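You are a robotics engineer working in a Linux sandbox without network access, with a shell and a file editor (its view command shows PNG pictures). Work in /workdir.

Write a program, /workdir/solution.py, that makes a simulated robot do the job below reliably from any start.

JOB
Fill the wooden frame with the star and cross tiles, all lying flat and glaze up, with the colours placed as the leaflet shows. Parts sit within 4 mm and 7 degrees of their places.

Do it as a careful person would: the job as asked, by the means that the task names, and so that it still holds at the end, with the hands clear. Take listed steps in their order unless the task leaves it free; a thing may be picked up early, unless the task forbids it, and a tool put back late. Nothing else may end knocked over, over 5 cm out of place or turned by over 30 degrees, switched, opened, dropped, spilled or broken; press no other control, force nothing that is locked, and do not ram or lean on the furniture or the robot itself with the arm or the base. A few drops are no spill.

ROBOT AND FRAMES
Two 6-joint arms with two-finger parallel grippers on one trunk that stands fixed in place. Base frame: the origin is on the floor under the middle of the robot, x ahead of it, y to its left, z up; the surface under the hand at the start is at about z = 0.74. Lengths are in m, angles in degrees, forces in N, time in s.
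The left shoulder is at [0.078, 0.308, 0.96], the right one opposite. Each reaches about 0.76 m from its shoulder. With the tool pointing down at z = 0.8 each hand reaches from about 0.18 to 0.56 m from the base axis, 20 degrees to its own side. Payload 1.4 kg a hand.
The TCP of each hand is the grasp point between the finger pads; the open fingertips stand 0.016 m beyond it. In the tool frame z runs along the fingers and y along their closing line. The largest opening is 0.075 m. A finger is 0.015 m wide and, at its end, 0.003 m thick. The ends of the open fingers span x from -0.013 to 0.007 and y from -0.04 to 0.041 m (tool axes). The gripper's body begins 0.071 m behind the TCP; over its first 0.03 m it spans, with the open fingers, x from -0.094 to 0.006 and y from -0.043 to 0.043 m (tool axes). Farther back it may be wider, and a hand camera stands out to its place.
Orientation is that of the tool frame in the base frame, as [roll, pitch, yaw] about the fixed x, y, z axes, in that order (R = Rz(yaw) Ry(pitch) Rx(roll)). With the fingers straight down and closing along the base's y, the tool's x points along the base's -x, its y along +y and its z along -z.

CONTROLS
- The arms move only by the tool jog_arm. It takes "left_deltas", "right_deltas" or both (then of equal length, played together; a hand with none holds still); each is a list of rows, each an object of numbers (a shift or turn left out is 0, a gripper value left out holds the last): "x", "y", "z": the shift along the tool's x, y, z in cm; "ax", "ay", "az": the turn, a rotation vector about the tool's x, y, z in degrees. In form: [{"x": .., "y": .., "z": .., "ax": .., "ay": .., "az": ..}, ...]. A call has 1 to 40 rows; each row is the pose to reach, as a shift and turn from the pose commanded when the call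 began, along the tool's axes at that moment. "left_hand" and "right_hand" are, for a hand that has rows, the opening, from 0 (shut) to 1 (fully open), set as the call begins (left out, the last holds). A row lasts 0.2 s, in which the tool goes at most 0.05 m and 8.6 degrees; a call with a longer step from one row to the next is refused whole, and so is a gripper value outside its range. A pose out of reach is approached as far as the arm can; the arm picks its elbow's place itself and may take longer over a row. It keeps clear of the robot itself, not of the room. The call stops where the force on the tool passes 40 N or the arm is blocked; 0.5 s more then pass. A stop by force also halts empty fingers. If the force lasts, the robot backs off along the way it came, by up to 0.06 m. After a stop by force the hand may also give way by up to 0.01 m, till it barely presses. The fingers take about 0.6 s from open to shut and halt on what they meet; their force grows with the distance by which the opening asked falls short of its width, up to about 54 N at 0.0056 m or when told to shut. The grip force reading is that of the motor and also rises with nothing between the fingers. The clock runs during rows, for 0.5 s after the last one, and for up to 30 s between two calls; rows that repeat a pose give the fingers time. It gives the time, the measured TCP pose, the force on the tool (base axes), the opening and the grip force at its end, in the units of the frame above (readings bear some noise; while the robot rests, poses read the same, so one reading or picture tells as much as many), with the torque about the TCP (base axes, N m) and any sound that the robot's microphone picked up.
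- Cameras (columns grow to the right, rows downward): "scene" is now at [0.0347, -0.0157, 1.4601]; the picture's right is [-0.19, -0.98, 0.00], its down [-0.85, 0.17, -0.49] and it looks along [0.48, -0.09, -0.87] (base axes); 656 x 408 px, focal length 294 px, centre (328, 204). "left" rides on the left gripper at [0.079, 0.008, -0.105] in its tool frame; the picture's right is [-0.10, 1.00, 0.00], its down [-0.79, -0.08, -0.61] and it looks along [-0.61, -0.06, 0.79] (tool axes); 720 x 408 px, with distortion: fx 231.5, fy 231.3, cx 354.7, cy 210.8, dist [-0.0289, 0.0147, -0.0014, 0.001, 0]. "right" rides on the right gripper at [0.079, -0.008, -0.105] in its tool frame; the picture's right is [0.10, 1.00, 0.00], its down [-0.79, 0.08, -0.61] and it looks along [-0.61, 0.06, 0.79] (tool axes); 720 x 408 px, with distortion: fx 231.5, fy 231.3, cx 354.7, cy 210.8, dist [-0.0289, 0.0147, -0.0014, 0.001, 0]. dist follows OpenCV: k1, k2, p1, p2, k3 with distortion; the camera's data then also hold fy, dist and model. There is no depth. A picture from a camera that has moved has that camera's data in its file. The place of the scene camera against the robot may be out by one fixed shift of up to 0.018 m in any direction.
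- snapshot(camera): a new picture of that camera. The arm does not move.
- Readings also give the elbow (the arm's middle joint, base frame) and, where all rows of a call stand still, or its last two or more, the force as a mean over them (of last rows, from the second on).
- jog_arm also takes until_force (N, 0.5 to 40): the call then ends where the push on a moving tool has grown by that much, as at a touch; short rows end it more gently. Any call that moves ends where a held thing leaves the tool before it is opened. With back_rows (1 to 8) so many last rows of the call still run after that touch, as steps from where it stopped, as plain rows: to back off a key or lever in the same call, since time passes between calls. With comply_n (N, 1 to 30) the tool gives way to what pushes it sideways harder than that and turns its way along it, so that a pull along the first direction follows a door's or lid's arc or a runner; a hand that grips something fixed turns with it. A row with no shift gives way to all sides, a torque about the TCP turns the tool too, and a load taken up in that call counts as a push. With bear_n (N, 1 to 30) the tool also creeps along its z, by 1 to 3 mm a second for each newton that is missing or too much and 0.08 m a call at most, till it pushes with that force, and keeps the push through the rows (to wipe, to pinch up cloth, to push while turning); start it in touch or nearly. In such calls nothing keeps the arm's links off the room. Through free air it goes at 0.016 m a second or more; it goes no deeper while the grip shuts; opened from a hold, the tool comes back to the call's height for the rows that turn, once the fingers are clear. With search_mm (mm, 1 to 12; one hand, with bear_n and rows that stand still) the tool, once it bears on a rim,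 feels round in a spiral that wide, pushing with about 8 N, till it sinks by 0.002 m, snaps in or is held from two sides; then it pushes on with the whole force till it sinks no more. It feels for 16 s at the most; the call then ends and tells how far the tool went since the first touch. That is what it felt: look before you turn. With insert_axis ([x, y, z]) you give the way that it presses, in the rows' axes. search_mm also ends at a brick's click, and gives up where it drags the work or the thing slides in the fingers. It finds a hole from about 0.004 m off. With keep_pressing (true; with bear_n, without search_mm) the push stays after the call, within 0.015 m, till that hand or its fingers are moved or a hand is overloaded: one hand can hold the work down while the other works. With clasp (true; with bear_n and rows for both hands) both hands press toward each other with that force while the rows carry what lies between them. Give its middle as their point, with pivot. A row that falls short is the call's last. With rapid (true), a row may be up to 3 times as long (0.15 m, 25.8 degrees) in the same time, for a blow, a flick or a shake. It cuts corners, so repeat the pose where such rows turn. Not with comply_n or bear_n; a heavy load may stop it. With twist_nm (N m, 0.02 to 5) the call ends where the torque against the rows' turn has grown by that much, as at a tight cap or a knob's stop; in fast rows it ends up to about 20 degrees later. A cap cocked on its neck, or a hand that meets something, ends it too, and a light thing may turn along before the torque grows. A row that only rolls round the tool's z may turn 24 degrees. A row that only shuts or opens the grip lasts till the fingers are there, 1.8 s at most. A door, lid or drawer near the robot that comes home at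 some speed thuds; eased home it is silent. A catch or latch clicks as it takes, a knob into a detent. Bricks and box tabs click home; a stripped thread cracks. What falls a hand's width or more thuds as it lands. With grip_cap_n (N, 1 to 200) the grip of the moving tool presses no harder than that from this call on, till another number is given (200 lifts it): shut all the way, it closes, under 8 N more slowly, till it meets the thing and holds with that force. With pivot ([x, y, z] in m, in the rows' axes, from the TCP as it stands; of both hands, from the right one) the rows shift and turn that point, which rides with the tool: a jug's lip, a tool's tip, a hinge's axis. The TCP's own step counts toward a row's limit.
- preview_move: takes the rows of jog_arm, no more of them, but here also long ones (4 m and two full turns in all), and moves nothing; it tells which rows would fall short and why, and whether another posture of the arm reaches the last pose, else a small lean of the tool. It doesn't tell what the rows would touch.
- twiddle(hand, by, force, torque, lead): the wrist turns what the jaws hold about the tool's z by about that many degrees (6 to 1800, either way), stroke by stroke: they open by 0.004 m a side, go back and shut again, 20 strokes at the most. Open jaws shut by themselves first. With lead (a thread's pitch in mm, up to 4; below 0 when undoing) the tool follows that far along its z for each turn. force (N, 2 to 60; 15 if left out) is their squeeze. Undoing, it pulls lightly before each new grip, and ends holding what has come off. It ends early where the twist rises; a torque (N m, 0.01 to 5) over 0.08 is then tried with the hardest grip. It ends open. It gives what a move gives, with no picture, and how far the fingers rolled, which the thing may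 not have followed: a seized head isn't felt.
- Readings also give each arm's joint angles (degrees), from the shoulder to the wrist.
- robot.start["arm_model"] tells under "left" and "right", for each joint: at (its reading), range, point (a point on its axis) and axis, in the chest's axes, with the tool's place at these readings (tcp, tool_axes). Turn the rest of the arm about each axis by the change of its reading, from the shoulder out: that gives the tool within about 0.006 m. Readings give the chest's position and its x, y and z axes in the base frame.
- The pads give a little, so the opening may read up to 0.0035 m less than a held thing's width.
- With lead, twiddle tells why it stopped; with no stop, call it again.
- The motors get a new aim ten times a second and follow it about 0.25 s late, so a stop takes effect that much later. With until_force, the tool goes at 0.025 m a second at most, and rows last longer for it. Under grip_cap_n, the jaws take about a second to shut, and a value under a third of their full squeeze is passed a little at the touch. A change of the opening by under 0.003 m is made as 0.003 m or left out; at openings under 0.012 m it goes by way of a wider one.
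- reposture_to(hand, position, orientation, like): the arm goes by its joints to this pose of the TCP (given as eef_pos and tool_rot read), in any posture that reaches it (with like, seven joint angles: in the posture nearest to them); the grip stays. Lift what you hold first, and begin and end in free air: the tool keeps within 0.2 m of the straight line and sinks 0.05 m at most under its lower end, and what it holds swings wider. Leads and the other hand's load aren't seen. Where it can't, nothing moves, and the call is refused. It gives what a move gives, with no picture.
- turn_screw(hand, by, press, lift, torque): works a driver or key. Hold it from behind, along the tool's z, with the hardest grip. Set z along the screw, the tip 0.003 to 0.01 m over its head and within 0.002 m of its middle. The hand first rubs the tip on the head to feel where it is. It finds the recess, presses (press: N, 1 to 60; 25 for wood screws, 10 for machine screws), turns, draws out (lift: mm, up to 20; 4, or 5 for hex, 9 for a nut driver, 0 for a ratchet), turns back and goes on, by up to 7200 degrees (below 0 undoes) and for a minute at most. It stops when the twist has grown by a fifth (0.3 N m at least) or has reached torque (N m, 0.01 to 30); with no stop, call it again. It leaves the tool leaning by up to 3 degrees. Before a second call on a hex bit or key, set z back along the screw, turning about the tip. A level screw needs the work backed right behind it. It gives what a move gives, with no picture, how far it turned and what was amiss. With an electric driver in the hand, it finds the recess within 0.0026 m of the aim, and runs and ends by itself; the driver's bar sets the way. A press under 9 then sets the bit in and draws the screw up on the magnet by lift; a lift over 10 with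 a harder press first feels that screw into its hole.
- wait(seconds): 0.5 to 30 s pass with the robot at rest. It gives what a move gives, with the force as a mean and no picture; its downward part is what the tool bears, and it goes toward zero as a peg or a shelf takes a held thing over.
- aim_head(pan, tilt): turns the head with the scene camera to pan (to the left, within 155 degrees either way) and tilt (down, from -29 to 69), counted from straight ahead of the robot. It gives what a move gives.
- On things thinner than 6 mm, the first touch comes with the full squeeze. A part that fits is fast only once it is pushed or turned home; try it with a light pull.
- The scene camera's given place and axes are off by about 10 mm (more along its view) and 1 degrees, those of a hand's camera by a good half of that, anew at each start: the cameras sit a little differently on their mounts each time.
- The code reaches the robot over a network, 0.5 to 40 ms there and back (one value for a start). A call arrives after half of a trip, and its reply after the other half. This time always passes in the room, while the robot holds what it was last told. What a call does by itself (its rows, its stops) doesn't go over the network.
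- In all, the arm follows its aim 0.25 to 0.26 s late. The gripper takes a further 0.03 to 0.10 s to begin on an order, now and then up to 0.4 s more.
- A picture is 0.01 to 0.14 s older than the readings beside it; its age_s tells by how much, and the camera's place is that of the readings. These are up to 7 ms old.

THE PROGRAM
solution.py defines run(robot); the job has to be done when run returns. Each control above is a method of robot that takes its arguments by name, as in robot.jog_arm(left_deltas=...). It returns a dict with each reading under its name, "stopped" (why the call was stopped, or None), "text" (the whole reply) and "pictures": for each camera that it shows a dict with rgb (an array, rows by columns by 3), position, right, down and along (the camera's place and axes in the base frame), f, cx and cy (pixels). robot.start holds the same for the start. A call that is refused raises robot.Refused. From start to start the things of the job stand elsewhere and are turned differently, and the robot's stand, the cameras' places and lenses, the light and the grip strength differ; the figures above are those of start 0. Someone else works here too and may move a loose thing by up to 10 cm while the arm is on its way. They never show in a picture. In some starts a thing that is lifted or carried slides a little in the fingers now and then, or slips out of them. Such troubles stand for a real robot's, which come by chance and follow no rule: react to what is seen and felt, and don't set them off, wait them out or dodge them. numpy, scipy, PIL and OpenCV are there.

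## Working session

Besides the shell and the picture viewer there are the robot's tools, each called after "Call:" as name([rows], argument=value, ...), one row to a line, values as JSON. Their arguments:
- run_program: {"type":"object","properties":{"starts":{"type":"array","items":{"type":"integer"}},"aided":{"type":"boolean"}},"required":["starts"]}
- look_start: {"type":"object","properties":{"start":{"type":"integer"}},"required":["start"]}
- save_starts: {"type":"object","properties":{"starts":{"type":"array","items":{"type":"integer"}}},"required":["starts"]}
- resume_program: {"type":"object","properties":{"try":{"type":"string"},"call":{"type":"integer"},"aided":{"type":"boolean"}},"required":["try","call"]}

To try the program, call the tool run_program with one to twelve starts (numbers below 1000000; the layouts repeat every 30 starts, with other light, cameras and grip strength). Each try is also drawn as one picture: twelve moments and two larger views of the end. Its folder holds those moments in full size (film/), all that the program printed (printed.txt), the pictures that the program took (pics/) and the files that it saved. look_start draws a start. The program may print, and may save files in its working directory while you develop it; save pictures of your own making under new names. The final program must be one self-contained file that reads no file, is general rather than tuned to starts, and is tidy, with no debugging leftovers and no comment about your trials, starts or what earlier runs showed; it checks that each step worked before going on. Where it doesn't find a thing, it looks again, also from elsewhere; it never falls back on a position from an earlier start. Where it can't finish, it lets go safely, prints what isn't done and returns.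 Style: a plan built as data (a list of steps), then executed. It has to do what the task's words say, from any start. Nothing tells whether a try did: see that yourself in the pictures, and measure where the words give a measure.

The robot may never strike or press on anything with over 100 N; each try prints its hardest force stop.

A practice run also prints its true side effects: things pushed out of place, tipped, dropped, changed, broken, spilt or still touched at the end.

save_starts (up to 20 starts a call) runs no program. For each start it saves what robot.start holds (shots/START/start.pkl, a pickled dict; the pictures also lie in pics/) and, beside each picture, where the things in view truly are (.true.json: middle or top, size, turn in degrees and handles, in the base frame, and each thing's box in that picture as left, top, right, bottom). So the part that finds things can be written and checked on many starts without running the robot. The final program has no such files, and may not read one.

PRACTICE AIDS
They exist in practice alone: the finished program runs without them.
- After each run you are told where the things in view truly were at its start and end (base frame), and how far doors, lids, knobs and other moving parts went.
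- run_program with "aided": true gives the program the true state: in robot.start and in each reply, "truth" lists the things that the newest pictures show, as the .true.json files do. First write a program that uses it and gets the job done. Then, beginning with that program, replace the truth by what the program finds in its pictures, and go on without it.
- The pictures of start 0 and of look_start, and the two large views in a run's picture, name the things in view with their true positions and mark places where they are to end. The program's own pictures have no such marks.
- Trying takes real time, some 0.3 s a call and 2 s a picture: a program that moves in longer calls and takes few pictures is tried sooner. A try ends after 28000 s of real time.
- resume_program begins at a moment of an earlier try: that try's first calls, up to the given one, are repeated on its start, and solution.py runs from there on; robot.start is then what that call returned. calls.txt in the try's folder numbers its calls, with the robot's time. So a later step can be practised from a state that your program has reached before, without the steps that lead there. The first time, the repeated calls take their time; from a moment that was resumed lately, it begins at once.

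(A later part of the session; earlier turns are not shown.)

```bash
cd /workdir; cat src/b_vision.py
```

```text
# ---------------------------------------------------------------- pictures

class View:
    """A picture, its camera, and a mask of the pixels that the hand covers."""

    def __init__(self, picture):
        self.image = np.asarray(picture["rgb"], np.float32)
        self.focus = np.array([picture["f"], picture.get("fy", picture["f"])])
        self.centre = np.array([picture["cx"], picture["cy"]])
        self.distortion = picture.get("dist", np.zeros(5))
        axes = np.transpose([picture["right"], picture["down"], picture["along"]])
        self.pose = rigid(Rotation.from_matrix(axes).as_matrix(), picture["position"])
        self.free = np.ones(self.image.shape[:2], np.float32)

    def project(self, points):
        """Pixels of points that are given in the camera's axes."""
        depth = np.maximum(points[..., 2], 0.01)
        x, y = np.clip(points[..., 0] / depth, -3, 3), np.clip(points[..., 1] / depth, -3, 3)
        k1, k2, p1, p2, k3 = self.distortion
        r2 = x * x + y * y
        k = 1 + r2 * (k1 + r2 * (k2 + r2 * k3))
        bent = [x * k + 2 * p1 * x * y + p2 * (r2 + 2 * x * x), y * k + p1 * (r2 + 2 * y * y) + 2 * p2 * x * y]
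        return np.stack(bent, -1) * self.focus + self.centre

    def pixels(self, points):
        return self.project(apply(inv(self.pose), points))

    def colours(self, pixels):
        return cv2.remap(self.image, pixels.astype(np.float32), None, cv2.INTER_CUBIC, borderMode=cv2.BORDER_REPLICATE)

    def shows(self, pixels):
        return cv2.remap(self.free, pixels.astype(np.float32), None, cv2.INTER_LINEAR) > 0.99

    def cover(self, points, margin):
        """Masks the convex hull of points that are given in the camera's axes."""
        hull = cv2.convexHull(self.project(points).round().astype(np.int32))
        cv2.fillConvexPoly(self.free, hull, 0)
        cv2.polylines(self.free, [hull], True, 0, 2 * margin)


def ground_grid(middle, reach, cell, z):
    """Points of a level plane, indexed by x and y."""
    steps = [np.arange(-r, r + cell / 2, cell) for r in np.broadcast_to(reach, 2)]
    x, y = np.meshgrid(middle[0] + steps[0], middle[1] + steps[1], indexing="ij")
    return np.stack([x, y, np.full_like(x, z)], -1)


def search(view, edges, grid, yaws, count):
    """The best poses of a part lying flat in the grid's plane, by the directions of the edges seen there."""
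    cell = grid[1, 0, 0] - grid[0, 0, 0]
    pixels = view.pixels(grid)
    top = cv2.GaussianBlur(view.colours(pixels), (0, 0), 0.8)
    dx, dy = np.gradient(top, axis=(0, 1)) / (cv2.blur(top.mean(2), (9, 9))[..., None] + 25)
    field = ((dx + 1j * dy) ** 2).sum(2) / ((dx * dx + dy * dy).sum(2) + 0.04 ** 2) * view.shows(pixels)
    field = np.dstack([field.real, field.imag]).astype(np.float32)
    half = int(norm(edges[:, :2], axis=1).max() / cell) + 2
    field = np.pad(field, ((half, half), (half, half), (0, 0)))
    best, best_yaw = np.zeros(grid.shape[:2]), np.zeros(grid.shape[:2])
    for yaw in yaws:
        cells = (apply(turn("z", yaw), edges[:, :3])[:, :2] / cell).round().astype(int) + half
        doubled = 2 * (np.arctan2(edges[:, 4], edges[:, 3]) + yaw + np.pi / 2)
        template = np.zeros((2 * half + 1, 2 * half + 1, 2), np.float32)
        np.add.at(template, tuple(cells.T), np.c_[np.cos(doubled), np.sin(doubled)] / len(edges))
        score = cv2.matchTemplate(field, template, cv2.TM_CCORR)
        best_yaw[score > best], best = yaw, np.maximum(score, best)
    peaks = np.argwhere((best >= cv2.dilate(best, np.ones((7, 7)))) & (best > 0.2))
    peaks = sorted(map(tuple, peaks), key=lambda at: -best[at])[:count]
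    return [planar(*grid[at][:2], best_yaw[at], grid[at][2]) for at in peaks]


def all_yaws(kind, step=5 * DEG):
    return np.arange(0, SYMMETRY[kind], step)


def saturate(value, half):
    return value ** 2 / (value ** 2 + half ** 2)


def edge_offsets(view, edges, pixels, along, width):
    """The three likeliest edges across each sample within width pixels: their offsets and their qualities."""
    steps = np.arange(-width - 1.5, width + 1.6, 0.5)
    line = pixels[:, None] + steps[None, :, None] * (along[:, None, ::-1] * [-1, 1])
    profile = np.maximum(sum(view.colours(line + k * along[:, None]) for k in (-1, 0, 1)) / 3, 0) + 10
    slope = norm(profile[:, 4:] - profile[:, :-4] + profile[:, 3:-1] - profile[:, 1:-3], axis=2)
    before, at, after = slope[:, :-2], slope[:, 1:-1], slope[:, 2:]
    offsets = steps[3:-3] + 0.25 * (before - after) / np.minimum(before - 2 * at + after, -1e-9)
    change = np.log(profile[:, :-6] / profile[:, 6:])
    hue, tint, crease = change - change.mean(2, keepdims=True), edges[:, None, 6:9], edges[:, 9:10]
    glare = np.clip((profile[:, :-6].min(2) - 170) / 40, 0, 1) * (tint.sum(2) > -1)
    contrast = np.maximum((change * tint).sum(2), np.maximum(glare * change.mean(2), 0))
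    fitting = np.where(crease, 1 - 0.7 * saturate(norm(hue, axis=2), 0.1), saturate(contrast, 0.04))
    quality = saturate(norm(change, axis=2), 0.12) * np.where(tint.any(2), fitting, 1) * ((at > before) & (at >= after))
    best = np.argsort(-quality, 1)[:, :3]
    quality, offsets = np.take_along_axis(quality, best, 1), np.take_along_axis(offsets, best, 1)
    return np.where(quality > 0, offsets, 0), quality


@dataclass
class Fit:
    pose: np.ndarray        # of the part, in the camera's axes
    amounts: np.ndarray     # of the free motions
    spread: np.ndarray      # their covariance
    score: float            # mean quality of the edges found, 0 to 1
    seen: float             # share of the samples that is in sight


FINE, WIDE = (4, 2.5, 2), (12, 8, 5, 3, 2, 2)


def fit(view, edges, pose, freedom, widths, start=None, play=None):
    """Fits edge samples to the picture, from the part's pose in the camera's axes.

    The columns of freedom are the motions (in the part's axes) that are expected as one standard deviation.
    Play gives further such motions, of single samples; their amounts come first.
    """
    play = np.zeros((len(edges), 3, 0)) if play is None else play
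    inner = play.shape[2]
    amounts = np.r_[np.zeros(inner), np.zeros(freedom.shape[1]) if start is None else start]
    for width in widths:
        now = pose @ twist(freedom @ amounts[inner:])
        points = apply(now, edges[:, :3] + play @ amounts[:inner])
        pixels = view.project(points)
        shown = view.shows(pixels[None])[0] if len(edges) else np.zeros(0, bool)
        used = shown & ((edges[:, 9] == 0) | (width < 5))
        if (shown & (edges[:, 9] == 0)).sum() < 12:
            return Fit(now, amounts, np.eye(len(amounts)), 0.0, 0.0)
        rows, points, pixels = edges[used], points[used], pixels[used]
        along = view.project(points + 0.1 * MM * rows[:, 3:6] @ now[:3, :3].T) - pixels
        along /= norm(along, axis=1)[:, None] + 1e-12
        across = along[:, ::-1] * [-1, 1] * view.focus / points[:, 2:]
        pull = np.c_[across, -(across * points[:, :2]).sum(1) / points[:, 2]] @ now[:3, :3]
        jacobian = np.c_[np.einsum("ni,nik->nk", pull, play[used]), np.c_[pull, np.cross(rows[:, :3], pull)] @ freedom]
        offsets, quality = edge_offsets(view, rows, pixels, along, width)
        step = np.zeros(len(amounts))
        for blur in np.geomspace(width / 2, max(width / 5, 0.7), 5):
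            match = quality * np.exp(-0.5 * ((offsets - (jacobian @ step)[:, None]) / blur) ** 2)
            weights = match / (match.sum(1, keepdims=True) + 0.15) / max(blur, 0.8) ** 2
            information = jacobian.T @ (jacobian * weights.sum(1)[:, None]) + np.eye(len(amounts))
            step = np.linalg.solve(information, jacobian.T @ (weights * offsets).sum(1) - amounts)
        amounts = amounts + step
    score = np.average(match.max(1), weights=1 - 0.7 * rows[:, 9])
    return Fit(pose @ twist(freedom @ amounts[inner:]), amounts, inv(information), score, shown.mean())


def merit(found):
    return found.score * min(1.0, found.seen + 0.4) - 0.002 * found.amounts[-12:] @ found.amounts[-12:]


def best_fit(view, edges, pose, freedom, tries, enough=0.75, play=None):
    """The best of several fits that begin at scattered poses."""
    scatter = np.random.default_rng(0).normal(size=(tries, freedom.shape[1]))
    best = fit(view, edges, pose, freedom, FINE, None, play)
    for start in [None, *scatter]:
        best = max(best, fit(view, edges, pose, freedom, WIDE, start, play), key=merit)
        if merit(best) > enough:
            break
    return best


def glaze(view, kind, pose):
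    """The colour of a tile at a pose in the camera's axes: "unclear" under glare, None if no such glaze is there."""
    def logs(points):
        pixels = view.project(apply(pose, points))[None]
        return np.log(np.maximum(view.colours(pixels)[0], 0) + 5), view.shows(pixels)[0]

    if kind != "star":
        edges = tile_shape(kind, "teal").samples
        colours, shown = logs(edges[:, :3] - 2 * MM * np.cross(edges[:, 3:6], (0, 0, 1)))
        return "teal" if shown.any() and np.percentile(colours[shown] @ [-1, 0.5, 0.5], 70) > 0.33 else None
    spots = DIAMONDS.mean(1)
    (ink, shown), (ground, also) = logs(spots), logs(1.4 * apply(turn("z", np.pi / 8), spots))
    ink, ground = ink[shown & also], ground[shown & also]
    if len(ink) < 3 or abs(contrast := np.median((ink - ground).mean(1))) < 0.05:
        return None
    warmth = np.mean((ink + ground) @ [0.5, 0.5, -1])
    if contrast > 0.2 and warmth < 0.1:
        return "blue"
    if contrast < -0.3 and not -0.25 < warmth < 0.55:
        return "yellow" if warmth > 0 else "white"
    return "unclear"


def loose(x=0.0, y=0.0, z=0.0, tilt=0.0, yaw=0.0):
    """Freedom of a part, in millimetres and degrees."""
    return np.diag([x * MM, y * MM, z * MM, tilt * DEG, tilt * DEG, yaw * DEG])


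def play_of(edges, tiles, spread):
    """How the samples of a frame move when each of the tiles in it shifts along x or y, or turns."""
    play = np.zeros((len(edges), 3, len(tiles), 3))
    for k, tile in enumerate(tiles):
        own = edges[:, 10] == FIXED_PARTS + k
        play[own, :, k, :2] = spread * np.eye(3, 2)
        play[own, :, k, 2] = np.cross((0, 0, spread / S), edges[own, :3] - tile.pose[:3, 3])
    return play.reshape(len(edges), 3, -1)


# Ways in which a fallen tile may lean.
TIPS = [turn("z", way) @ turn("y", tilt * DEG) @ turn("z", -way)
        for tilt, count in ((22, 6), (42, 8)) for way in np.arange(count) * 2 * np.pi / count]


def fit_among(view, obstacles, tile, pose, freedom, widths):
    """Fits a tile that obstacles may hide in part; its pose and the camera's are given in their axes."""
    shape, there = tile_shape(tile.kind, tile.colour), inv(view.pose) @ pose
    hidden = obstacles.hides(apply(pose, shape.samples[:, :3]) + [0, 0, MM], view.pose[:3, 3])
    return fit(view, shape.edges(there, hidden), there, freedom, widths)


def seated(view, obstacles, tile):
    """The best fit of a tile lying flat within the play of its slot."""
    shifts = [shift(x * MM, y * MM) for x in ((-1, 1, 2.5) if tile.kind == "half" else (-2, 0, 2)) for y in (-2, 0, 2)]
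    return max((fit_among(view, obstacles, tile, tile.slot @ off, loose(0.3, 0.3, 0.2, 0.2, 0.8), FINE[1:]) for off in shifts), key=merit)


def resting(obstacles, kind, pose):
    """Whether a tile at a pose lies on the obstacles or the table, neither sunk into them nor above them."""
    foot = apply(pose, around(raised(inset(OUTLINE[kind][:, :2], 3 * MM), -THICK), 3 * MM)[:, :3])
    gaps = foot[:, 2] - np.maximum(obstacles.heights(foot)[:, 0], TABLE - FRAME_TOP)
    return np.mean(gaps < -5 * MM) < 0.15 and gaps.min() < 7 * MM


def triangulate(views, obstacles, tile):
    """Finds a tile about the place of the given one, however it leans, from several sides; gives a score and its pose."""
    results = [(0.0, None)]
    for first, view in enumerate(views):
        grids = [ground_grid(tile.pose[:2, 3], 0.06, 1.5 * MM, z) for z in (-12 * MM, 8 * MM)]
        seeds = [pose @ tip for grid in grids for pose in search(view, tile_shape(tile.kind, tile.colour).top, grid, all_yaws(tile.kind), 5)
                 for tip in (np.eye(4), *TIPS)]
        guesses = []
        for found in sorted((fit_among(view, obstacles, tile, seed, loose(4, 4, 4, 8, 8), WIDE) for seed in seeds), key=merit, reverse=True):
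            pose = view.pose @ found.pose
            if len(guesses) < 8 and all(sideways(inv(guess) @ pose, tile.kind) > 3 * MM for guess in guesses):
                guesses.append(pose)
        for pose in guesses:
            freedom = loose(5, 5, 8, 8, 5)
            for turn_number, other in enumerate((views * 3)[first:first + 2 * len(views)]):
                found = fit_among(other, obstacles, tile, pose, freedom, WIDE[2:] if 0 < turn_number < len(views) else FINE)
                pose = other.pose @ found.pose
                freedom = np.linalg.cholesky(freedom @ found.spread @ freedom.T + loose(0.7, 0.7, 0.7, 0.5, 0.5) ** 2)
            if resting(obstacles, tile.kind, pose) and any(glaze(other, tile.kind, inv(other.pose) @ pose) for other in views):
                fits = [fit_among(other, obstacles, tile, pose, loose(0.6, 0.6, 0.6, 0.5, 0.5), FINE[1:]) for other in views]
                results.append((np.mean([merit(found) for found in fits]), pose))
    return max(results, key=lambda result: result[0])
```

```bash
cd /workdir; cat src/c_arm.py src/d_plan.py
```

```text
# ---------------------------------------------------------------- the arms

SHOULDER = {"left": np.array([0.06, 0.3, 0.96]), "right": np.array([0.06, -0.3, 0.96])}
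UPPER_ARM, FOREARM, WRIST = 0.264, (0.245, 0.06), 0.074
HAND = np.array([0.044, 0, 0.1663])
DOWN = turn("y", np.pi)
JOINT_LOW = np.array([-120, -80, 34, -83, 20, -112]) * DEG
JOINT_HIGH = np.array([120, 110, 165, 83, 160, 112]) * DEG
FRICTION = np.array([0.42, 1.5, 0.55, 0.52, 0.72, 0.6]) * DEG      # by how much each joint trails its command
FAST, SLOW, CREEP = 36 * MM, 8 * MM, 3 * MM                         # steps from row to row
PLATFORM = 0.165                                                    # the hand has to stay ahead of this x
FULL_OPENING = 75 * MM
FINGERTIP = np.array([0, 0, 14.8 * MM])

# One finger in the tool's axes, y counted from its pad: its sections at the tip, at the knee and at the root.
FINGER = np.array([[(6.14, 2.33, 13.54), (6.14, 0, 13.54), (-6.59, 0, 15.11), (-6.59, 2.3, 15.11)],
                   [(7.16, 6.51, -14.44), (7.16, 0, -14.44), (-27.1, 0, -14.44), (-27.1, 5, -14.44)],
                   [(7.86, 24.5, -59.0), (7.86, 0, -59.0), (-57.9, 0, -59.0), (-57.9, 10, -59.0)]]) * MM
HAND_OUTLINE = np.array([(0.1, 0.03, -0.11), (0.1, -0.03, -0.11), (-0.095, 0.045, -0.09), (-0.095, -0.045, -0.09)])
HAND_BODY = np.vstack([raised(rectangle(8 * MM, 62 * MM), z) for z in (-61 * MM, -90 * MM)])


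def fingers(opening):
    return [(FINGER + [0, opening / 2, 0]) * [1, side, 1] for side in (1, -1)]


def finger_edges(opening):
    lines = []
    for tip, knee, root in fingers(opening):
        lines += [(tip[0], knee[0]), (knee[0], (knee[0] + 2 * root[0]) / 3), (tip[2], (knee[2] + root[2]) / 2),
                  (tip[1], tip[2])]
    return along_lines(*zip(*lines), 2 * MM)


def hand_pose(x, y, z, yaw, tilt):
    """The tool pose with the fingertips at x, y, z; with a tilt above 0 they point ahead."""
    return planar(x, y, yaw, z) @ turn("y", -tilt) @ DOWN @ shift(*-FINGERTIP)


def forward(side, q):
    upper = shift(*SHOULDER[side]) @ turn("z", q[0]) @ shift(x=0.02) @ turn("y", q[1]) @ shift(z=UPPER_ARM)
    fore = turn("y", q[2] - np.pi / 2) @ shift(x=FOREARM[0], z=FOREARM[1]) @ turn("y", q[3] - np.pi / 2)
    return upper @ fore @ shift(z=-WRIST) @ turn("x", np.pi / 2 - q[4]) @ turn("z", -q[5]) @ DOWN @ shift(*HAND)


def backward(side, pose):
    """The joint angles for a tool pose; beyond reach they are those of the straight arm."""
    x, y, z = apply(pose, -HAND) - SHOULDER[side]
    swing = np.arctan2(y, x)
    hand = turn("z", -swing) @ pose @ DOWN
    roll, pitch = np.arcsin(hand[1, 2]), np.arctan2(hand[0, 2], hand[2, 2])
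    spin = heading(turn("x", roll) @ turn("y", -pitch) @ hand)
    out, up = np.hypot(x, y) - 0.02 + WRIST * np.sin(pitch), z + WRIST * np.cos(pitch)
    fore = norm(FOREARM)
    span = np.clip(np.hypot(out, up), 0.05, UPPER_ARM + fore - 1e-6)
    shoulder = np.pi / 2 - np.arctan2(up, out) - np.arccos((UPPER_ARM ** 2 + span ** 2 - fore ** 2) / (2 * UPPER_ARM * span))
    elbow = np.pi + np.arctan2(*FOREARM[::-1]) - np.arccos((UPPER_ARM ** 2 + fore ** 2 - span ** 2) / (2 * UPPER_ARM * fore))
    return np.array([swing, shoulder, elbow, np.pi + pitch - shoulder - elbow, np.pi / 2 + roll, -spin])


def carried(pose, motions):
    """Motions (columns of shift and turn) in the axes that pose maps to."""
    turns = pose[:3, :3] @ motions[3:]
    return np.vstack([pose[:3, :3] @ motions[:3] + np.cross(pose[:3, 3], turns.T).T, turns])


def between(a, b, step, swing):
    """Poses on the straight way from a to b, with b."""
    motion = untwist(inv(a) @ b)
    count = int(max(norm(motion[:3]) / step, norm(motion[3:]) / swing)) + 1
    return [a @ twist(motion * k / count) for k in range(1, count + 1)]


def paced(side, orders, pace):
    """Tool poses through joint angles, slowing down toward the end: the faster the arm goes, the more it strays."""
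    rows, left = [orders[-1]], 0.0
    for earlier in orders[-2::-1]:
        motion = untwist(inv(forward(side, earlier)) @ forward(side, rows[-1]))
        gap = max(norm(motion[:3]), 0.3 * norm(motion[3:]))
        while gap > 0:
            step = min(pace, 0.45 * left + pace / 4)
            step = gap if gap < 1.3 * step else step
            rows.append(rows[-1] + (earlier - rows[-1]) * step / gap)
            gap, left = gap - step, left + step
    return [forward(side, q) for q in rows[-2::-1]]


class Arm:
    """One arm with its camera. It learns its joints' friction and the error of their readings as it works."""

    def __init__(self, robot, side):
        self.robot, self.side = robot, side
        self.friction = FRICTION
        self.bias = np.zeros(6)                             # the lead that the command needs besides, as for a load
        self.error = np.zeros(6)                            # true joint angles less those read
        self.doubt = np.zeros((6, 6))                       # the covariance of that
        self.base = np.eye(4)                               # the shift that makes both arms agree on places
        self.mounts = []                                    # the camera's place on the tool, as the robot gives it
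        self.camera = None                                  # and as found from the fingers
        self.note(robot.start)
        self.synchronise()

    @property
    def tool(self):
        return self.base @ forward(self.side, self.joints + self.error)

    def angles(self, pose):
        """The joint angles, as they will read, for a true tool pose."""
        return backward(self.side, inv(self.base) @ pose) - self.error

    def strain(self, pose):
        """How awkward a tool pose is to work in; infinite where it is out of reach."""
        nearest, _, lowest = apply(pose, HAND_OUTLINE).min(0)
        if nearest < PLATFORM + self.base[0, 3] or lowest < TRAY + THICK + 8 * MM:
            return np.inf
        room = np.inf
        for height in (0, 50 * MM):
            q = self.angles(lifted(pose, height))
            if (room := min(room, (q - JOINT_LOW).min(), (JOINT_HIGH - q).min())) < 0:
                return np.inf
        return (12 * DEG / (room + 4 * DEG)) ** 2 + 0.3 * q[5] ** 2

    def note(self, reply):
        turned = Rotation.from_euler("xyz", reply[self.side + "_tool_rot"], degrees=True)
        self.read = rigid(turned.as_matrix(), reply[self.side + "_eef_pos"])
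        self.joints = backward(self.side, self.read)
        self.opening = reply[self.side + "_opening"]

    def synchronise(self):
        """Makes the commanded pose, which rows count from, a known one."""
        self.aim = self.read
        angles = Rotation.from_matrix(self.aim[:3, :3]).as_euler("xyz", degrees=True)
        self.note(self.robot.reposture_to(hand=self.side, position=self.aim[:3, 3].tolist(), orientation=angles.tolist()))

    def motions(self):
        """The tool's motion, in its own axes, for each joint."""
        q, back = self.joints + self.error, inv(self.tool) @ self.base
        return np.transpose([untwist(back @ forward(self.side, q + 1e-5 * one)) / 1e-5 for one in np.eye(6)])

    def command(self, poses, opening=None):
        rows = []
        for last, pose in zip([self.aim, *poses], poses):
            rows += between(last, pose, 0.048, 8.4 * DEG)
        for first in range(0, len(rows), 40):
            motions = [untwist(inv(self.aim) @ row) * np.repeat([100, 1 / DEG], 3) for row in rows[first:first + 40]]
            order = {self.side + "_deltas": [dict(zip(("x", "y", "z", "ax", "ay", "az"), m.tolist())) for m in motions]}
            if opening is not None:
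                order[self.side + "_hand"] = float(np.clip(opening / FULL_OPENING, 0, 1))
            reply = self.robot.jog_arm(**order)
            self.note(reply)
            self.aim = rows[first:first + 40][-1]
            if reply["stopped"] or "out of reach" in reply["text"]:
                self.synchronise()
                return False
        return True

    def follow(self, path, pace, opening=None, rest=2, learn=True):
        """Runs through joint angles (as read), each joint's command leading by its friction."""
        start = reached = self.joints
        if pace == FAST:
            self.bias, learn = self.bias / 2, False
        orders, way = [backward(self.side, self.aim)], np.zeros(6)
        hold = np.maximum(self.friction - 0.6 * DEG, 0)
        idle = np.clip(orders[0] - start - self.bias, -hold, hold)
        for q in path:
            moving = abs(q - reached) > 0.03 * DEG
            way = np.where(moving, np.sign(q - reached), way)
            lead = self.bias + np.where(way, way * self.friction, idle)
            if len(orders) == 1 and pace < FAST:
                orders.append(reached + lead)
            reached = np.where(moving, q, reached)
            orders.append(reached + lead)
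        done = self.command(paced(self.side, orders, pace) + [forward(self.side, orders[-1])] * rest, opening)
        moved = self.joints - start
        self.doubt = self.doubt + np.diag(np.minimum(abs(moved), 0.2 * DEG) + 0.015 * abs(moved) + 0.03 * DEG) ** 2
        if done and learn and rest:
            way = np.where(way, way, np.sign(moved) * (abs(moved) > 0.15 * DEG))
            surprise = abs(way) * (orders[-1] - self.joints - self.bias - way * self.friction)
            self.bias = np.clip(self.bias + 0.5 * surprise, -2 * DEG, 2 * DEG)
            self.friction = np.clip(self.friction + 0.06 * way * surprise, 0.6 * FRICTION, 1.5 * FRICTION)
        return done

    def go(self, *goals, pace=FAST, **options):
        """Takes the tool along straight lines through the goals."""
        poses = []
        for last, goal in zip([self.tool, *goals], goals):
            poses += between(last, goal, 0.04, 7.5 * DEG)
        return self.follow([np.clip(self.angles(pose), JOINT_LOW - 3 * DEG, JOINT_HIGH + 2 * DEG) for pose in poses], pace, **options)

    def nudge(self, goal, point, slack, **options):
        """A small move of a point of the tool, made by as few of the heavy joints as the slack in height allows."""
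        here = shift(*apply(self.tool, point))
        wanted = untwist(inv(here) @ goal @ inv(self.tool) @ here)
        motions = carried(inv(here) @ self.tool, self.motions())
        weights = 1 / np.array([0.2 * MM, 0.2 * MM, slack, 1.2 * DEG, 1.2 * DEG, 0.3 * DEG])
        for joints in ([3, 4, 5], [0, 3, 4, 5], [1, 3, 4, 5], [0, 1, 3, 4, 5], [0, 1, 2, 3, 4, 5]):
            step = np.zeros(6)
            step[joints] = np.linalg.lstsq(motions[:, joints] * weights[:, None], wanted * weights, rcond=None)[0]
            if abs((motions @ step - wanted) * weights).max() < 1:
                break
        return self.follow([self.joints + step], CREEP if norm(wanted[:3]) < 20 * MM else SLOW, **options)

    def haul(self, goal):
        """Moves the tool against a load, keeping half the lead that its command has now."""
        lead = (backward(self.side, self.aim) - self.joints) / 2
        path = [self.angles(pose) + lead for pose in between(self.tool, goal, 0.02, 5 * DEG)]
        self.command([forward(self.side, q) for q in path + path[-1:] * 2])
        self.doubt = self.doubt + np.eye(6) * (0.5 * DEG) ** 2

    def grip(self, opening):
        """Sets the fingers, with the arm at rest."""
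        self.command([self.aim] * 4, opening)

    def relax(self):
        """Takes the push out of the command."""
        self.follow([self.joints], SLOW, rest=3, learn=False)

    def picture(self):
        view = View(self.robot.snapshot(camera=self.side)["pictures"][self.side])
        self.mounts.append(untwist(inv(self.read) @ view.pose))
        self.given = twist(np.median(self.mounts, 0))
        self.joints = backward(self.side, view.pose @ inv(self.given))
        return view

    def calibrate(self):
        """Finds the camera's true place on the hand from the fingers' outline; tells whether that worked."""
        freedom, scores = np.diag([4 * MM, 4 * MM, 6 * MM, 0.4 * DEG, 0.4 * DEG, 0.4 * DEG]), []
        for opening in (45 * MM, FULL_OPENING):
            self.grip(opening)
            view = self.picture()
            camera = self.camera if scores else self.given
            found = best_fit(view, finger_edges(self.opening), inv(camera), carried(camera, freedom), 40, 0.85)
            self.camera, freedom = inv(found.pose), freedom @ np.linalg.cholesky(found.spread)
            scores.append(found.score)
        spread = np.linalg.solve(self.motions(), loose(5, 5, 5, 3, 3))
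        self.doubt = spread @ spread.T
        return min(scores) > 0.65

    def look(self):
        view = self.picture()
        view.pose = self.tool @ self.camera
        for finger in fingers(self.opening):
            for part in (finger[:2], finger[1:]):
                view.cover(apply(inv(self.camera), part.reshape(-1, 3)), 2)
        view.cover(apply(inv(self.camera), HAND_BODY), 4)
        return view

    def freedom(self, pose, own):
        """What a part at this pose may seem to do: its own freedom, and the doubt about the arm."""
        return np.hstack([own, -carried(inv(pose) @ self.tool, self.motions() @ np.linalg.cholesky(self.doubt))])

    def accept(self, view, found):
        """Takes over what a fit tells about the arm, and gives the part's pose."""
        root = np.linalg.cholesky(self.doubt)
        self.error = self.error + root @ found.amounts[-6:]
        self.doubt = root @ found.spread[-6:, -6:] @ root.T
        view.pose = self.tool @ self.camera
        return view.pose @ found.pose


# ---------------------------------------------------------------- choosing grips and places

GRIP_DEPTH = 4.5 * MM
PAD_LIP = 2.3 * MM      # the fingers touch things this far below their outline
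TILTS = np.arange(0, 46, 5) * DEG

# Where the fingertips take each kind of tile (x, y and heading in its axes), its width there, the grip's drawback and
# its steepest tilt: tilted fingers ride up out of a notch.
GRIPS = {"star": [(planar(0, 0, (22.5 + 45 * k) * DEG), 55 * MM, 0, 40 * DEG) for k in range(8)],
         "cross": [(planar(0, 0, (45 + 90 * k) * DEG), 45 * MM, 0, 20 * DEG) for k in range(4)]
         + [(turn("z", 90 * k * DEG) @ shift(-19 * MM), 18 * MM, 1.5, 45 * DEG) for k in range(4)],
         "half": [(planar(15.9 * MM, 0, yaw * DEG), 31 * MM, 0, 40 * DEG) for yaw in (90, -90)]
         + [(planar(19.5 * MM, 0, yaw * DEG), 18 * MM, drawback, 40 * DEG) for yaw, drawback in ((0, 0.5), (180, 4))]
         + [(planar(MM, 0, yaw * DEG), 61 * MM, 4, 20 * DEG) for yaw in (0, 180)]}


def grip_pose(tilt):
    """The tool pose whose pads reach GRIP_DEPTH below the origin and are centred on it at its height."""
    pose = hand_pose(0, 0, 0, 0, tilt)
    tip, knee = apply(pose, FINGER[0, 1:3]), apply(pose, FINGER[1, 1:3])
    sunk = tip[:, 2].min() + GRIP_DEPTH
    section = tip + (knee - tip) * ((sunk - tip[:, 2]) / (knee - tip)[:, 2])[:, None]
    return shift(-section[:, 0].mean(), 0, -sunk) @ pose


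@cache
def fingertips(opening, margin):
    """Points on the ends of both fingers, grown by a margin."""
    points = []
    for side in (1, -1):
        for share in (0, 0.15, 0.3, 0.5):
            section = (1 - share) * FINGER[0] + share * FINGER[1] + margin * np.array([(1, 1, 0), (1, 0, 0), (-1, 0, 0), (-1, 1, 0)])
            section = (section + [0, opening / 2, 0]) * [1, side, 1]
            points += [section, around(section, 3 * MM)[:, :3]]
    return np.vstack(points)


def headroom(obstacles, pose, opening, margin):
    """How far the fingers can sink from a tool pose before they meet an obstacle."""
    points = apply(pose, fingertips(round(opening, 3), margin))
    return (points[:, 2] - obstacles.heights(points)[:, 0]).min() - PAD_LIP


@dataclass
class Grasp:
    arm: Arm
    pose: np.ndarray        # of the tool, in the tile's axes
    tilt: float
    width: float            # of the tile between the pads
    opening: float          # with which the fingers come down
    cost: float


@cache
def all_grasps(arms, kind):
    return [Grasp(arm, place @ grip_pose(tilt), tilt, width, width + 20 * MM, drawback + ((tilt - 8 * DEG) / (25 * DEG)) ** 2)
            for arm in arms for place, width, drawback, steepest in GRIPS[kind] for tilt in TILTS if tilt < steepest + DEG]


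def pickups(arms, tile, obstacles):
    """The grasps that reach a tile with the fingers clear of its neighbours."""
    for grasp in all_grasps(arms, tile.kind):
        pose = tile.pose @ grasp.pose
        cost = grasp.cost + grasp.arm.strain(pose)
        for spare, margin, drawback in ((20, 4, 0), (14, 3, 0.5), (9, 2, 2), (6, 1, 6), (4, 0, 12)) if cost < np.inf else ():
            opening = min(grasp.width + spare * MM, FULL_OPENING)
            if min(headroom(obstacles, pose, gap, margin * MM) for gap in (opening, grasp.width + 3 * MM)) > 0:
                yield replace(grasp, opening=opening, cost=cost + drawback)
                break


def insertion(grasp, kind, frame, slot):
    """The cost of setting a tile into a slot with a grasp, and the best of the tile's like turns for that."""
    turned = [slot @ turn("z", spin) for spin in np.arange(0, 6.2, SYMMETRY[kind])]
    costs = [2 * grasp.arm.strain(frame @ pose @ grasp.pose) for pose in turned]
    return min(costs) + (grasp.tilt / (11 * DEG)) ** 2, turned[np.argmin(costs)]


def snug(slot, empty):
    """Where a tile is best left: a little off its slot, away from the neighbouring slots that are still empty."""
    away = sum((slot[:3, 3] - other[:3, 3] for other in empty if apart(slot, other) < 1.5 * S), np.zeros(3))
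    return shift(*1.1 * MM * away / max(norm(away), MM)) @ slot


def distances(free, cell):
    """How far each cell is from the nearest one that is not free; below 0 within those."""
    outside, inside = (cv2.distanceTransform(np.pad(cells.astype(np.uint8), 1), cv2.DIST_L2, 5) for cells in (free, ~free))
    return (outside - inside)[1:-1, 1:-1] * cell


def leeway(shape, kind, slot):
    """The small shift from its slot at which a tile has the most room to come down."""
    room = distances(shape.map < RIM - MM, shape.CELL)
    outline = apply(slot, around(OUTLINE[kind], 1.5 * MM)[:, :3])
    shifts = ground_grid((0, 0), 2.5 * MM, 0.25 * MM, 0).reshape(-1, 3)
    tight = np.maximum(3 * MM - shape.sample(room, outline + shifts[:, None], 0), 0)
    return shifts[np.argmin((tight ** 2).mean(1) + 0.03 * (shifts ** 2).sum(1))]


class Cloth:
    """The free part of the table, as the scene camera shows it."""
    CELL = 4 * MM

    def __init__(self, view, frame):
        self.grid = ground_grid((0.48, 0), (0.36, 0.68), self.CELL, TABLE)
        pixels = view.pixels(self.grid)
        colours = np.log(np.maximum(cv2.blur(view.colours(pixels), (3, 3)), 0) + 10)
        beside = (abs(apply(inv(frame), self.grid)[..., :2]) - OUTER).max(2)
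        colours -= np.median(colours[(beside > 0.01) & (beside < 0.03)], 0)
        shown = view.shows(pixels)
        bare = shown & (colours.std(2) < 0.04) & (colours.mean(2) > -0.7)
        view.cover(apply(inv(view.pose) @ frame, np.vstack([raised(rectangle(*OUTER), z) for z in (0, TABLE - FRAME_TOP)])), 3)
        self.bare, self.bare_without_frame = (distances(cv2.medianBlur(free.astype(np.uint8), 3) > 0, self.CELL)
                                              for free in (bare, bare | shown & ~view.shows(pixels)))

    def room(self, layer, points):
        cells = ((points - self.grid[0, 0])[:, :2] / self.CELL).round().astype(int)
        return layer[tuple(np.clip(cells, 0, np.array(layer.shape) - 1).T)]


def awkwardness(frame):
    """How far a pose of the frame is from that in which both arms work best."""
    return ((frame[0, 3] - 0.34) / 0.025) ** 2 + (frame[1, 3] / 0.06) ** 2 + ((heading(frame) + 8 * DEG) / (18 * DEG)) ** 2


def wall_grips(shape):
    """Tool poses, in the frame's axes, that pinch a wall where no tile is in the way; each with its drawback."""
    x, y = np.add(OUTER, INNER) / 2
    places = [planar(side * x, k * S, np.pi / 2) for side in (1, -1) for k in (0, 1, -1)]
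    places += [planar(k * S / 2, side * y, 0) for side in (1, -1) for k in (0, -1)]
    grips = [(place @ planar(0, 0, yaw, RIM - MM) @ grip_pose(tilt), (tilt / (20 * DEG)) ** 2 + (place[1, 3] / (40 * MM)) ** 2)
             for place in places for yaw in (0, np.pi) for tilt in TILTS[:-1]]
    return [grip for grip in grips if headroom(shape, grip[0], 36 * MM, MM) > 0]


def drag_path(start, goal):
    """Poses of the frame on its way to a goal; it leaves the gap between the trays before it moves sideways."""
    (dx, dy), swing = goal[:2, 3] - start[:2, 3], heading(goal) - heading(start)
    return [planar(start[0, 3] + dx * t, start[1, 3] + dy * t ** 3, heading(start) + swing * min(1, 1.5 * t), FRAME_TOP)
            for t in (0.2, 0.45, 0.7, 0.85, 1)]


def work_place(cloth, frame):
    """The handiest pose to which the frame can be slid over bare cloth."""
    rim = around(raised(rectangle(*OUTER)), 15 * MM)[:, :3]

    def cost(goal):
        rooms = [cloth.room(cloth.bare_without_frame, apply(pose, rim)).min() for pose in drag_path(frame, goal)]
        return awkwardness(goal) + (np.maximum(14 * MM - np.array(rooms), 0) ** 2).sum() / (7 * MM) ** 2

    return min((planar(x, frame[1, 3] + y, yaw * DEG, FRAME_TOP) for x in np.arange(0.325, 0.44, 0.015)
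                for y in np.arange(-0.14, 0.141, 0.01) for yaw in (-16, -8, 0, 8)), key=cost)
```

```bash
cd /workdir; sed -n 1,330p src/e_job.py
```

```text
# ---------------------------------------------------------------- the job

TRAVEL = FRAME_TOP + 35 * MM        # height of the fingertips on the way
DETOUR = 5.0                        # cost of setting a tile down and taking it anew
GOOD, POOR = 0.55, 0.38             # scores of fits
PLAY = 0.7 * MM                      # by which a laid tile may shift from one picture to the next
ATTEMPTS = 7


class Trouble(Exception):
    """A step did not go as it should."""


def outward(arm):
    return 1 if arm.side == "left" else -1


def slot_pose(x, y, yaw):
    return planar(x * S, y * S, yaw * DEG)


def lacking(wanted, tiles):
    return Counter(entry[:2] for entry in wanted) - Counter((tile.kind, tile.colour) for tile in tiles)


class Job:
    def __init__(self, robot):
        self.robot = robot
        self.arms = tuple(Arm(robot, side) for side in SHOULDER)
        self.busy = None            # the arm that is out over the table
        self.frame = np.eye(4)
        self.home = None            # where the frame lay at first
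        self.placed = None          # where it was put for the work
        self.tiles = []             # loose tiles
        self.hints = []             # places where a tile was last seen
        self.laid = []              # tiles in the frame, in its axes
        self.shape = EMPTY_FRAME
        self.held = None            # the tile in the hand, with its pose in the tool's axes
        self.hold = None            # that pose as it was taken, or after its last slide
        self.width = 0.0            # its width between the pads
        self.origin = None          # where it was taken from
        self.lost = False           # whether a tile has just fallen over the frame
        self.setbacks = 0           # in the present step
        self.chance = np.random.default_rng(0)

    # ---- moving about

    def park(self, arm):
        rest = hand_pose(0.25, 0.46 * outward(arm), 0.93, 25 * DEG * outward(arm), 0)
        arm.go(lifted(arm.tool, max(0, 0.87 - arm.tool[2, 3])), rest, rest=0)
        if self.busy is arm:
            self.busy = None

    def travel(self, arm, goal, opening=None):
        if self.busy is not arm:
            self.finish()
            arm.synchronise()
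        self.busy = arm
        ways = [lifted(pose, max(0, TRAVEL - apply(pose, FINGERTIP)[2])) for pose in (arm.tool, goal)]
        if not arm.go(*(ways if apart(arm.tool, goal) > 0.03 else []), goal, opening=opening):
            raise Trouble("the arm was stopped on its way")

    def hover(self, arm, x, y):
        """Takes the open hand to where its camera looks down on a place."""
        swing = np.arctan2(y - SHOULDER[arm.side][1], x - SHOULDER[arm.side][0])
        poses = [planar(x, y, yaw, 0.885) @ hand_pose(-back, 0, 0, 0, tilt * DEG) for yaw in (swing / 3, swing)
                 for back, tilt in ((-0.02, -10), (0.02, 5), (0.06, 15), (0.11, 25), (0.16, 30))]
        costs = [arm.strain(pose) + 0.3 * (k % 5) + 0.4 * (k // 5) + self.whim() for k, pose in enumerate(poses)]
        if min(costs) == np.inf:
            raise Trouble("the place cannot be looked at")
        self.travel(arm, poses[np.argmin(costs)], FULL_OPENING)

    def peek(self, arm, point):
        """Takes the open hand to where its camera has a close and slanting view of a point, from a new side."""
        poses = [planar(*point[:2], yaw * DEG, point[2]) @ hand_pose(-0.03, 0, 0.035, 0, tilt * DEG)
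                 for yaw in range(-90, 91, 15) for tilt in (0, 10)]
        costs = [arm.strain(pose) + lean(pose @ DOWN) * -3 + self.chance.uniform()
                 - 2 * min(abs(heading(inv(arm.tool) @ pose)), 1) for pose in poses]
        if min(costs) == np.inf:
            raise Trouble("the place cannot be looked at")
        self.travel(arm, poses[np.argmin(costs)], FULL_OPENING)

    def steer(self, arm, locate, stages):
        """Lowers the fingertips onto the pose that locate finds anew in each picture.

        Each stage is a height above that pose, and how near to come to it sideways and in height.
        """
        for _ in range(12):
            goal = locate(arm.look())
            miss = apply(arm.tool, FINGERTIP) - apply(goal, FINGERTIP)
            while norm(miss[:2]) < stages[0][1] and abs(miss[2] - stages[0][0]) < stages[0][2]:
                if not (stages := stages[1:]):
                    return
            arm.nudge(lifted(goal, stages[0][0]), FINGERTIP, 0.6 * stages[0][2])
        raise Trouble("the fingers did not get down to their place")

    def nearer_arm(self, y):
        return min(self.arms, key=lambda arm: abs(SHOULDER[arm.side][1] - y))

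    def whim(self):
        """After setbacks, other ways get their chance."""
        return self.chance.uniform(0, 1.5 * self.setbacks)

    # ---- the frame

    def survey(self):
        """Looks over the table with the scene camera; corrects the frame's pose where that is far off."""
        self.finish()
        grid = ground_grid((0.48, 0), (0.34, 0.45), 2.5 * MM, FRAME_TOP + RIM)
        for pan, tilt in ((0, 62), (15, 55), (-15, 55), (0, 68)):
            self.robot.aim_head(pan=pan, tilt=tilt)
            view = View(self.robot.snapshot(camera="scene")["pictures"]["scene"])
            poses = [inv(view.pose) @ level(pose, FRAME_TOP) for pose in search(view, EMPTY_FRAME.top, grid, all_yaws("frame", 3 * DEG), 8)]
            fits = [fit(view, EMPTY_FRAME.edges(pose), pose, loose(10, 10, 12, 1, 4), (5, 3, 2, 2)) for pose in poses]
            if fits and merit(found := max(fits, key=merit)) > POOR:
                break
        else:
            raise Trouble("the frame is not in sight")
        seen = view.pose @ found.pose
        swing = wrap(heading(seen) - heading(self.frame), np.pi)
        seen = planar(*seen[:2, 3], heading(self.frame) + swing, FRAME_TOP)
        if apart(seen, self.frame) > 50 * MM or abs(swing) > 8 * DEG:
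            self.frame = seen
        view.pose = self.frame @ inv(seen) @ view.pose
        return Cloth(view, self.frame)

    def see_frame(self, arm, view, doubt=30 * MM, freedom=loose(4, 4, 0, 0, 2)):
        """Finds the frame, and the tiles in it, in a picture of the hand's camera.

        Where it is within doubt of its known place, the difference is put down to the arm's readings.
        """
        def fitted(pose, own, tries):
            there = inv(view.pose) @ pose
            edges = self.shape.edges(there)
            return best_fit(view, edges, there, arm.freedom(pose, own), tries, 0.62, play_of(edges, self.laid, PLAY))

        found = fitted(self.frame, freedom, 3)
        for z in (RIM, 0):
            if merit(found) < GOOD:
                edges = self.shape.top[abs(self.shape.top[:, 2] - z) < MM]
                grid = ground_grid(self.frame[:2, 3], 0.16, 2.5 * MM, FRAME_TOP + z)
                poses = search(view, edges, grid, heading(self.frame) + np.arange(-45, 46, 3) * DEG, 5)
                found = max([found] + [fitted(level(pose, FRAME_TOP), loose(6, 6, 0, 0, 3), 3) for pose in poses], key=merit)
        if merit(found) < POOR:
            raise Trouble("the frame is not where it was")
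        if merit(found) > GOOD:
            for tile, amounts in zip(self.laid, found.amounts[:-12].reshape(-1, 3)):
                tile.slide(*PLAY * amounts)
            self.update_shape()
        seen = level(arm.accept(view, found), FRAME_TOP)
        agreement = shift(*(self.frame - seen)[:2, 3] * (apart(seen, self.frame) < doubt))
        arm.base, view.pose, self.frame = agreement @ arm.base, agreement @ view.pose, agreement @ seen
        return self.frame

    def update_shape(self):
        self.shape = Shape(frame_prisms(self.laid))

    def unlaid(self):
        return [entry for entry in LEAFLET if all(apart(slot_pose(*entry[2:]), tile.slot) > MM for tile in self.laid)]

    def pull_frame(self):
        """Pinches a wall of the frame and slides it to where both arms reach every slot."""
        goal = work_place(self.survey(), self.frame)
        grips = [(drawback + arm.strain(self.frame @ pose) + arm.strain(goal @ pose) + self.whim(), arm, pose)
                 for pose, drawback in wall_grips(self.shape) for arm in self.arms]
        cost, arm, pose = min(grips, key=lambda grip: grip[0], default=(np.inf, None, None))
        if awkwardness(self.frame) > awkwardness(goal) + 3 and cost < np.inf:
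            self.drag(arm, pose, goal)
        self.placed = self.frame

    def drag(self, arm, pose, goal):
        expected = self.frame
        self.travel(arm, lifted(self.frame @ pose, 60 * MM), 40 * MM)
        if apart(expected, self.see_frame(arm, arm.look())) > MM:
            raise Trouble("the frame has been moved")
        path = drag_path(self.frame, goal)
        arm.go(lifted(self.frame @ pose, 22 * MM), pace=SLOW)
        self.steer(arm, lambda view: self.see_frame(arm, view) @ pose, [(19 * MM, 4 * MM, 8 * MM), (0, 4 * MM, 1.7 * MM)])
        arm.grip(0)
        for stop in path + path[-1:] * 2:
            if abs(arm.opening - (OUTER[0] - INNER[0])) > 5 * MM:
                raise Trouble("the frame is not in the hand")
            if apart(self.see_frame(arm, arm.look(), 0), stop) > 8 * MM:
                arm.haul(lifted(stop, -MM) @ pose)
                self.frame = level(arm.tool @ inv(pose), FRAME_TOP)
        arm.relax()
        self.let_go(arm)
        self.see_frame(arm, arm.look(), 0)

    # ---- finding tiles

    def identify(self, arm, view, kind, pose, tilt):
        """Fits a kind of tile to the picture near a pose; gives its colour and the fit, or None."""
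        known = [tile.colour for tile in self.tiles if tile.kind == kind and apart(tile.pose, pose) < 20 * MM]
        there, fitted, found = inv(view.pose) @ pose, None, None
        for _ in range(2):
            colour = glaze(view, kind, found.pose if found else there)
            colour = known[0] if known and colour in (None, "unclear") else colour
            if colour in (None, fitted):
                break
            freedom = arm.freedom(pose, loose(5, 5, 4, tilt, 5))
            fitted, found = colour, best_fit(view, tile_shape(kind, colour).edges(there), there, freedom, 0)
        return (colour, found) if colour and found.seen > 0.65 and merit(found) > (POOR if known else 0.48) else None

    def spot(self, arm, view, middle, reach, heights=(TRAY + THICK,), tilt=0):
        """Brings the list of loose tiles up to date with what a picture shows about a place."""
        guesses, finds = [(tile.kind, tile.pose) for tile in self.tiles if tilt and apart(tile.pose, shift(*middle)) < reach], []
        for z in heights:
            grid = ground_grid(middle, reach, 1.5 * MM, z)
            for kind in GRIPS:
                edges = tile_shape(kind, "white" if kind == "star" else "teal").top
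                guesses += [(kind, pose) for pose in search(view, edges, grid, all_yaws(kind), 12)]
        for kind, pose in guesses:
            if result := self.identify(arm, view, kind, pose, tilt):
                colour, found = result
                whole = kind != "half" and colour != "unclear" and found.seen > 0.9
                finds.append((merit(found) + 0.1 * whole, kind, colour, found))
        finds.sort(key=lambda find: -find[0])
        if finds and merit(finds[0][3]) > GOOD:
            arm.accept(view, finds[0][3])
        fresh = []
        for _, kind, colour, found in finds:
            pose = view.pose @ found.pose
            if all(apart(pose, other.pose) > 27 * MM for other in fresh):
                fresh.append(Tile(kind, colour, pose if tilt and lean(pose) > 5 * DEG else level(pose, pose[2, 3])))
        fresh = [tile for tile in fresh if self.is_loose(tile, view.pose[:3, 3])]

        def outdated(old):
            in_sight = view.shows(view.pixels(apply(old.pose, OUTLINE[old.kind]))[None]).all()
            near = abs(old.pose[:2, 3] - middle).max() < reach - 10 * MM and norm(old.pose[:3, 3] - view.pose[:3, 3]) < 0.25
            return in_sight and near or any(apart(old.pose, tile.pose) < 30 * MM for tile in fresh)

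        self.tiles = fresh + [old for old in self.tiles if not outdated(old)]

    def is_loose(self, tile, eye):
        """Whether a tile that is seen from a point is neither a laid one nor made up of the frame's own edges."""
        if self.on_frame(tile.pose):
            sight = tile.pose[:3, 3] - eye
            behind = inv(self.frame) @ shift(*eye + sight * (FRAME_TOP - eye[2]) / sight[2])
            mistaken = any(other.colour == tile.colour and apart(other.pose, behind) < 10 * MM for other in self.laid)
            if mistaken or (tile.kind, tile.colour) not in self.astray():
                return False
        foot = apply(inv(self.frame) @ tile.pose, around(raised(inset(OUTLINE[tile.kind][:, :2], 3 * MM), -THICK), 3 * MM)[:, :3])
        return np.mean(self.shape.heights(foot)[:, 0] > foot[:, 2] + 7 * MM) < 0.15

    def astray(self):
        """The tiles that are neither laid nor known to lie clear of the frame."""
        return lacking(self.unlaid(), [tile for tile in self.tiles if not self.on_frame(tile.pose)])

    def on_frame(self, pose):
        place = inv(self.frame) @ pose
        return (abs(place[:2, 3]) < np.array(OUTER) + 20 * MM).all()

    def look_about(self, x, y):
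        arm = self.nearer_arm(y)
        self.hover(arm, x, y)
        view, heights = arm.look(), (TRAY + THICK,)
        if apart(shift(x, y), self.frame) < 0.17:
            self.see_frame(arm, view)
            heights += (FRAME_TOP + 3 * MM, FRAME_TOP + THICK)
        self.spot(arm, view, (x, y), 0.2, heights, 8 * (len(heights) > 1))

    def find_tiles(self, wanted):
        """Looks from one place after another, the likeliest first, until all the wanted tiles are known."""
        x0, y0 = self.home[:2, 3]
        trays = [(np.clip(x0, 0.46, 0.56) + dx, y0 + side * dy) for dx, dy in ((-0.04, 0.3), (0.05, 0.27), (-0.07, 0.38)) for side in (1, -1)]
        elsewhere = [(x, y) for y in (0.48, 0.3, 0.1, -0.1, -0.3, -0.48) for x in (0.3, 0.43, 0.56)[::1 if y in (0.48, 0.1, -0.3) else -1]]
        places, self.hints = self.hints + trays + [tuple(self.frame[:2, 3])] + elsewhere, []
        for x, y in places:
            if not lacking(wanted, self.tiles):
                return
            with suppress(Trouble):
                self.look_about(x, y)

    def see_tile(self, arm, view, tile):
        flat = lean(tile.pose) < 5 * DEG
        there = inv(view.pose) @ tile.pose
        freedom = arm.freedom(tile.pose, loose(3, 3, 1.5, 0 if flat else 4, 4))
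        found = best_fit(view, tile_shape(tile.kind, tile.colour).edges(there), there, freedom, 6, 0.68)
        if merit(found) < POOR:
            self.tiles.remove(tile)
            self.hints.append(tuple(tile.pose[:2, 3]))
            raise Trouble("the tile is not where it was")
        pose = arm.accept(view, found)
        tile.pose = level(pose, pose[2, 3]) if flat else pose
        return tile.pose

    def pickups(self, tile):
        others = [other.prism(1) for other in self.tiles if other is not tile]
        return pickups(self.arms, tile, Shape(frame_prisms(self.laid, self.frame) + others))

    # ---- choosing the way of a tile

    def direct_route(self, tiles, slot):
        routes = [(np.inf, None, None, None)]
        for tile in tiles:
            for grasp in self.pickups(tile):
                cost, turned = insertion(grasp, tile.kind, self.frame, slot)
                routes.append((grasp.cost + cost + self.whim(), tile, grasp, turned))
        return min(routes, key=lambda route: route[0])

    def bare_places(self):
        """Poses in which a tile can lie on bare cloth, with room for the fingers."""
        cloth = self.survey()
        places = ground_grid((0.42, 0), (0.16, 0.48), 0.04, TABLE + THICK).reshape(-1, 3)
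        places = places[cloth.room(cloth.bare, places) > 65 * MM]
        return [planar(x, y, yaw, z) for x, y, z in places for yaw in np.arange(0, 6.2, 30 * DEG)]

    def detour(self, tiles, slot):
        """The best way to set a tile down on bare cloth, so that a good grip takes it from there into its slot."""
        rests, kind = self.bare_places(), tiles[0].kind
        firsts = [(tile, grasp) for tile in tiles for grasp in self.pickups(tile)]
        firsts = sorted(firsts, key=lambda first: first[1].cost + self.whim())[:16]
        lasts = [(grasp.cost + insertion(grasp, kind, self.frame, slot)[0], grasp) for grasp in all_grasps(self.arms, kind) if grasp.tilt < 22 * DEG]
        lasts = sorted(lasts, key=lambda last: last[0])[:24]
        routes = [(np.inf, None, None, None)]
        for rest in rests if firsts else ():
            cost, k = min((grasp.cost + grasp.arm.strain(rest @ grasp.pose), k) for k, (_, grasp) in enumerate(firsts))
            if cost < np.inf:
                cost += min(later + grasp.arm.strain(rest @ grasp.pose) for later, grasp in lasts)
                routes.append((cost + DETOUR + 2 * apart(rest, firsts[k][0].pose), *firsts[k], rest))
        return min(routes, key=lambda route: route[0])

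    # ---- handling tiles

    def approach(self, tile, grasp):
        """Looks at a tile and its neighbours from above; gives it as seen now, and the grasp as it now fits."""
        arm = grasp.arm
```

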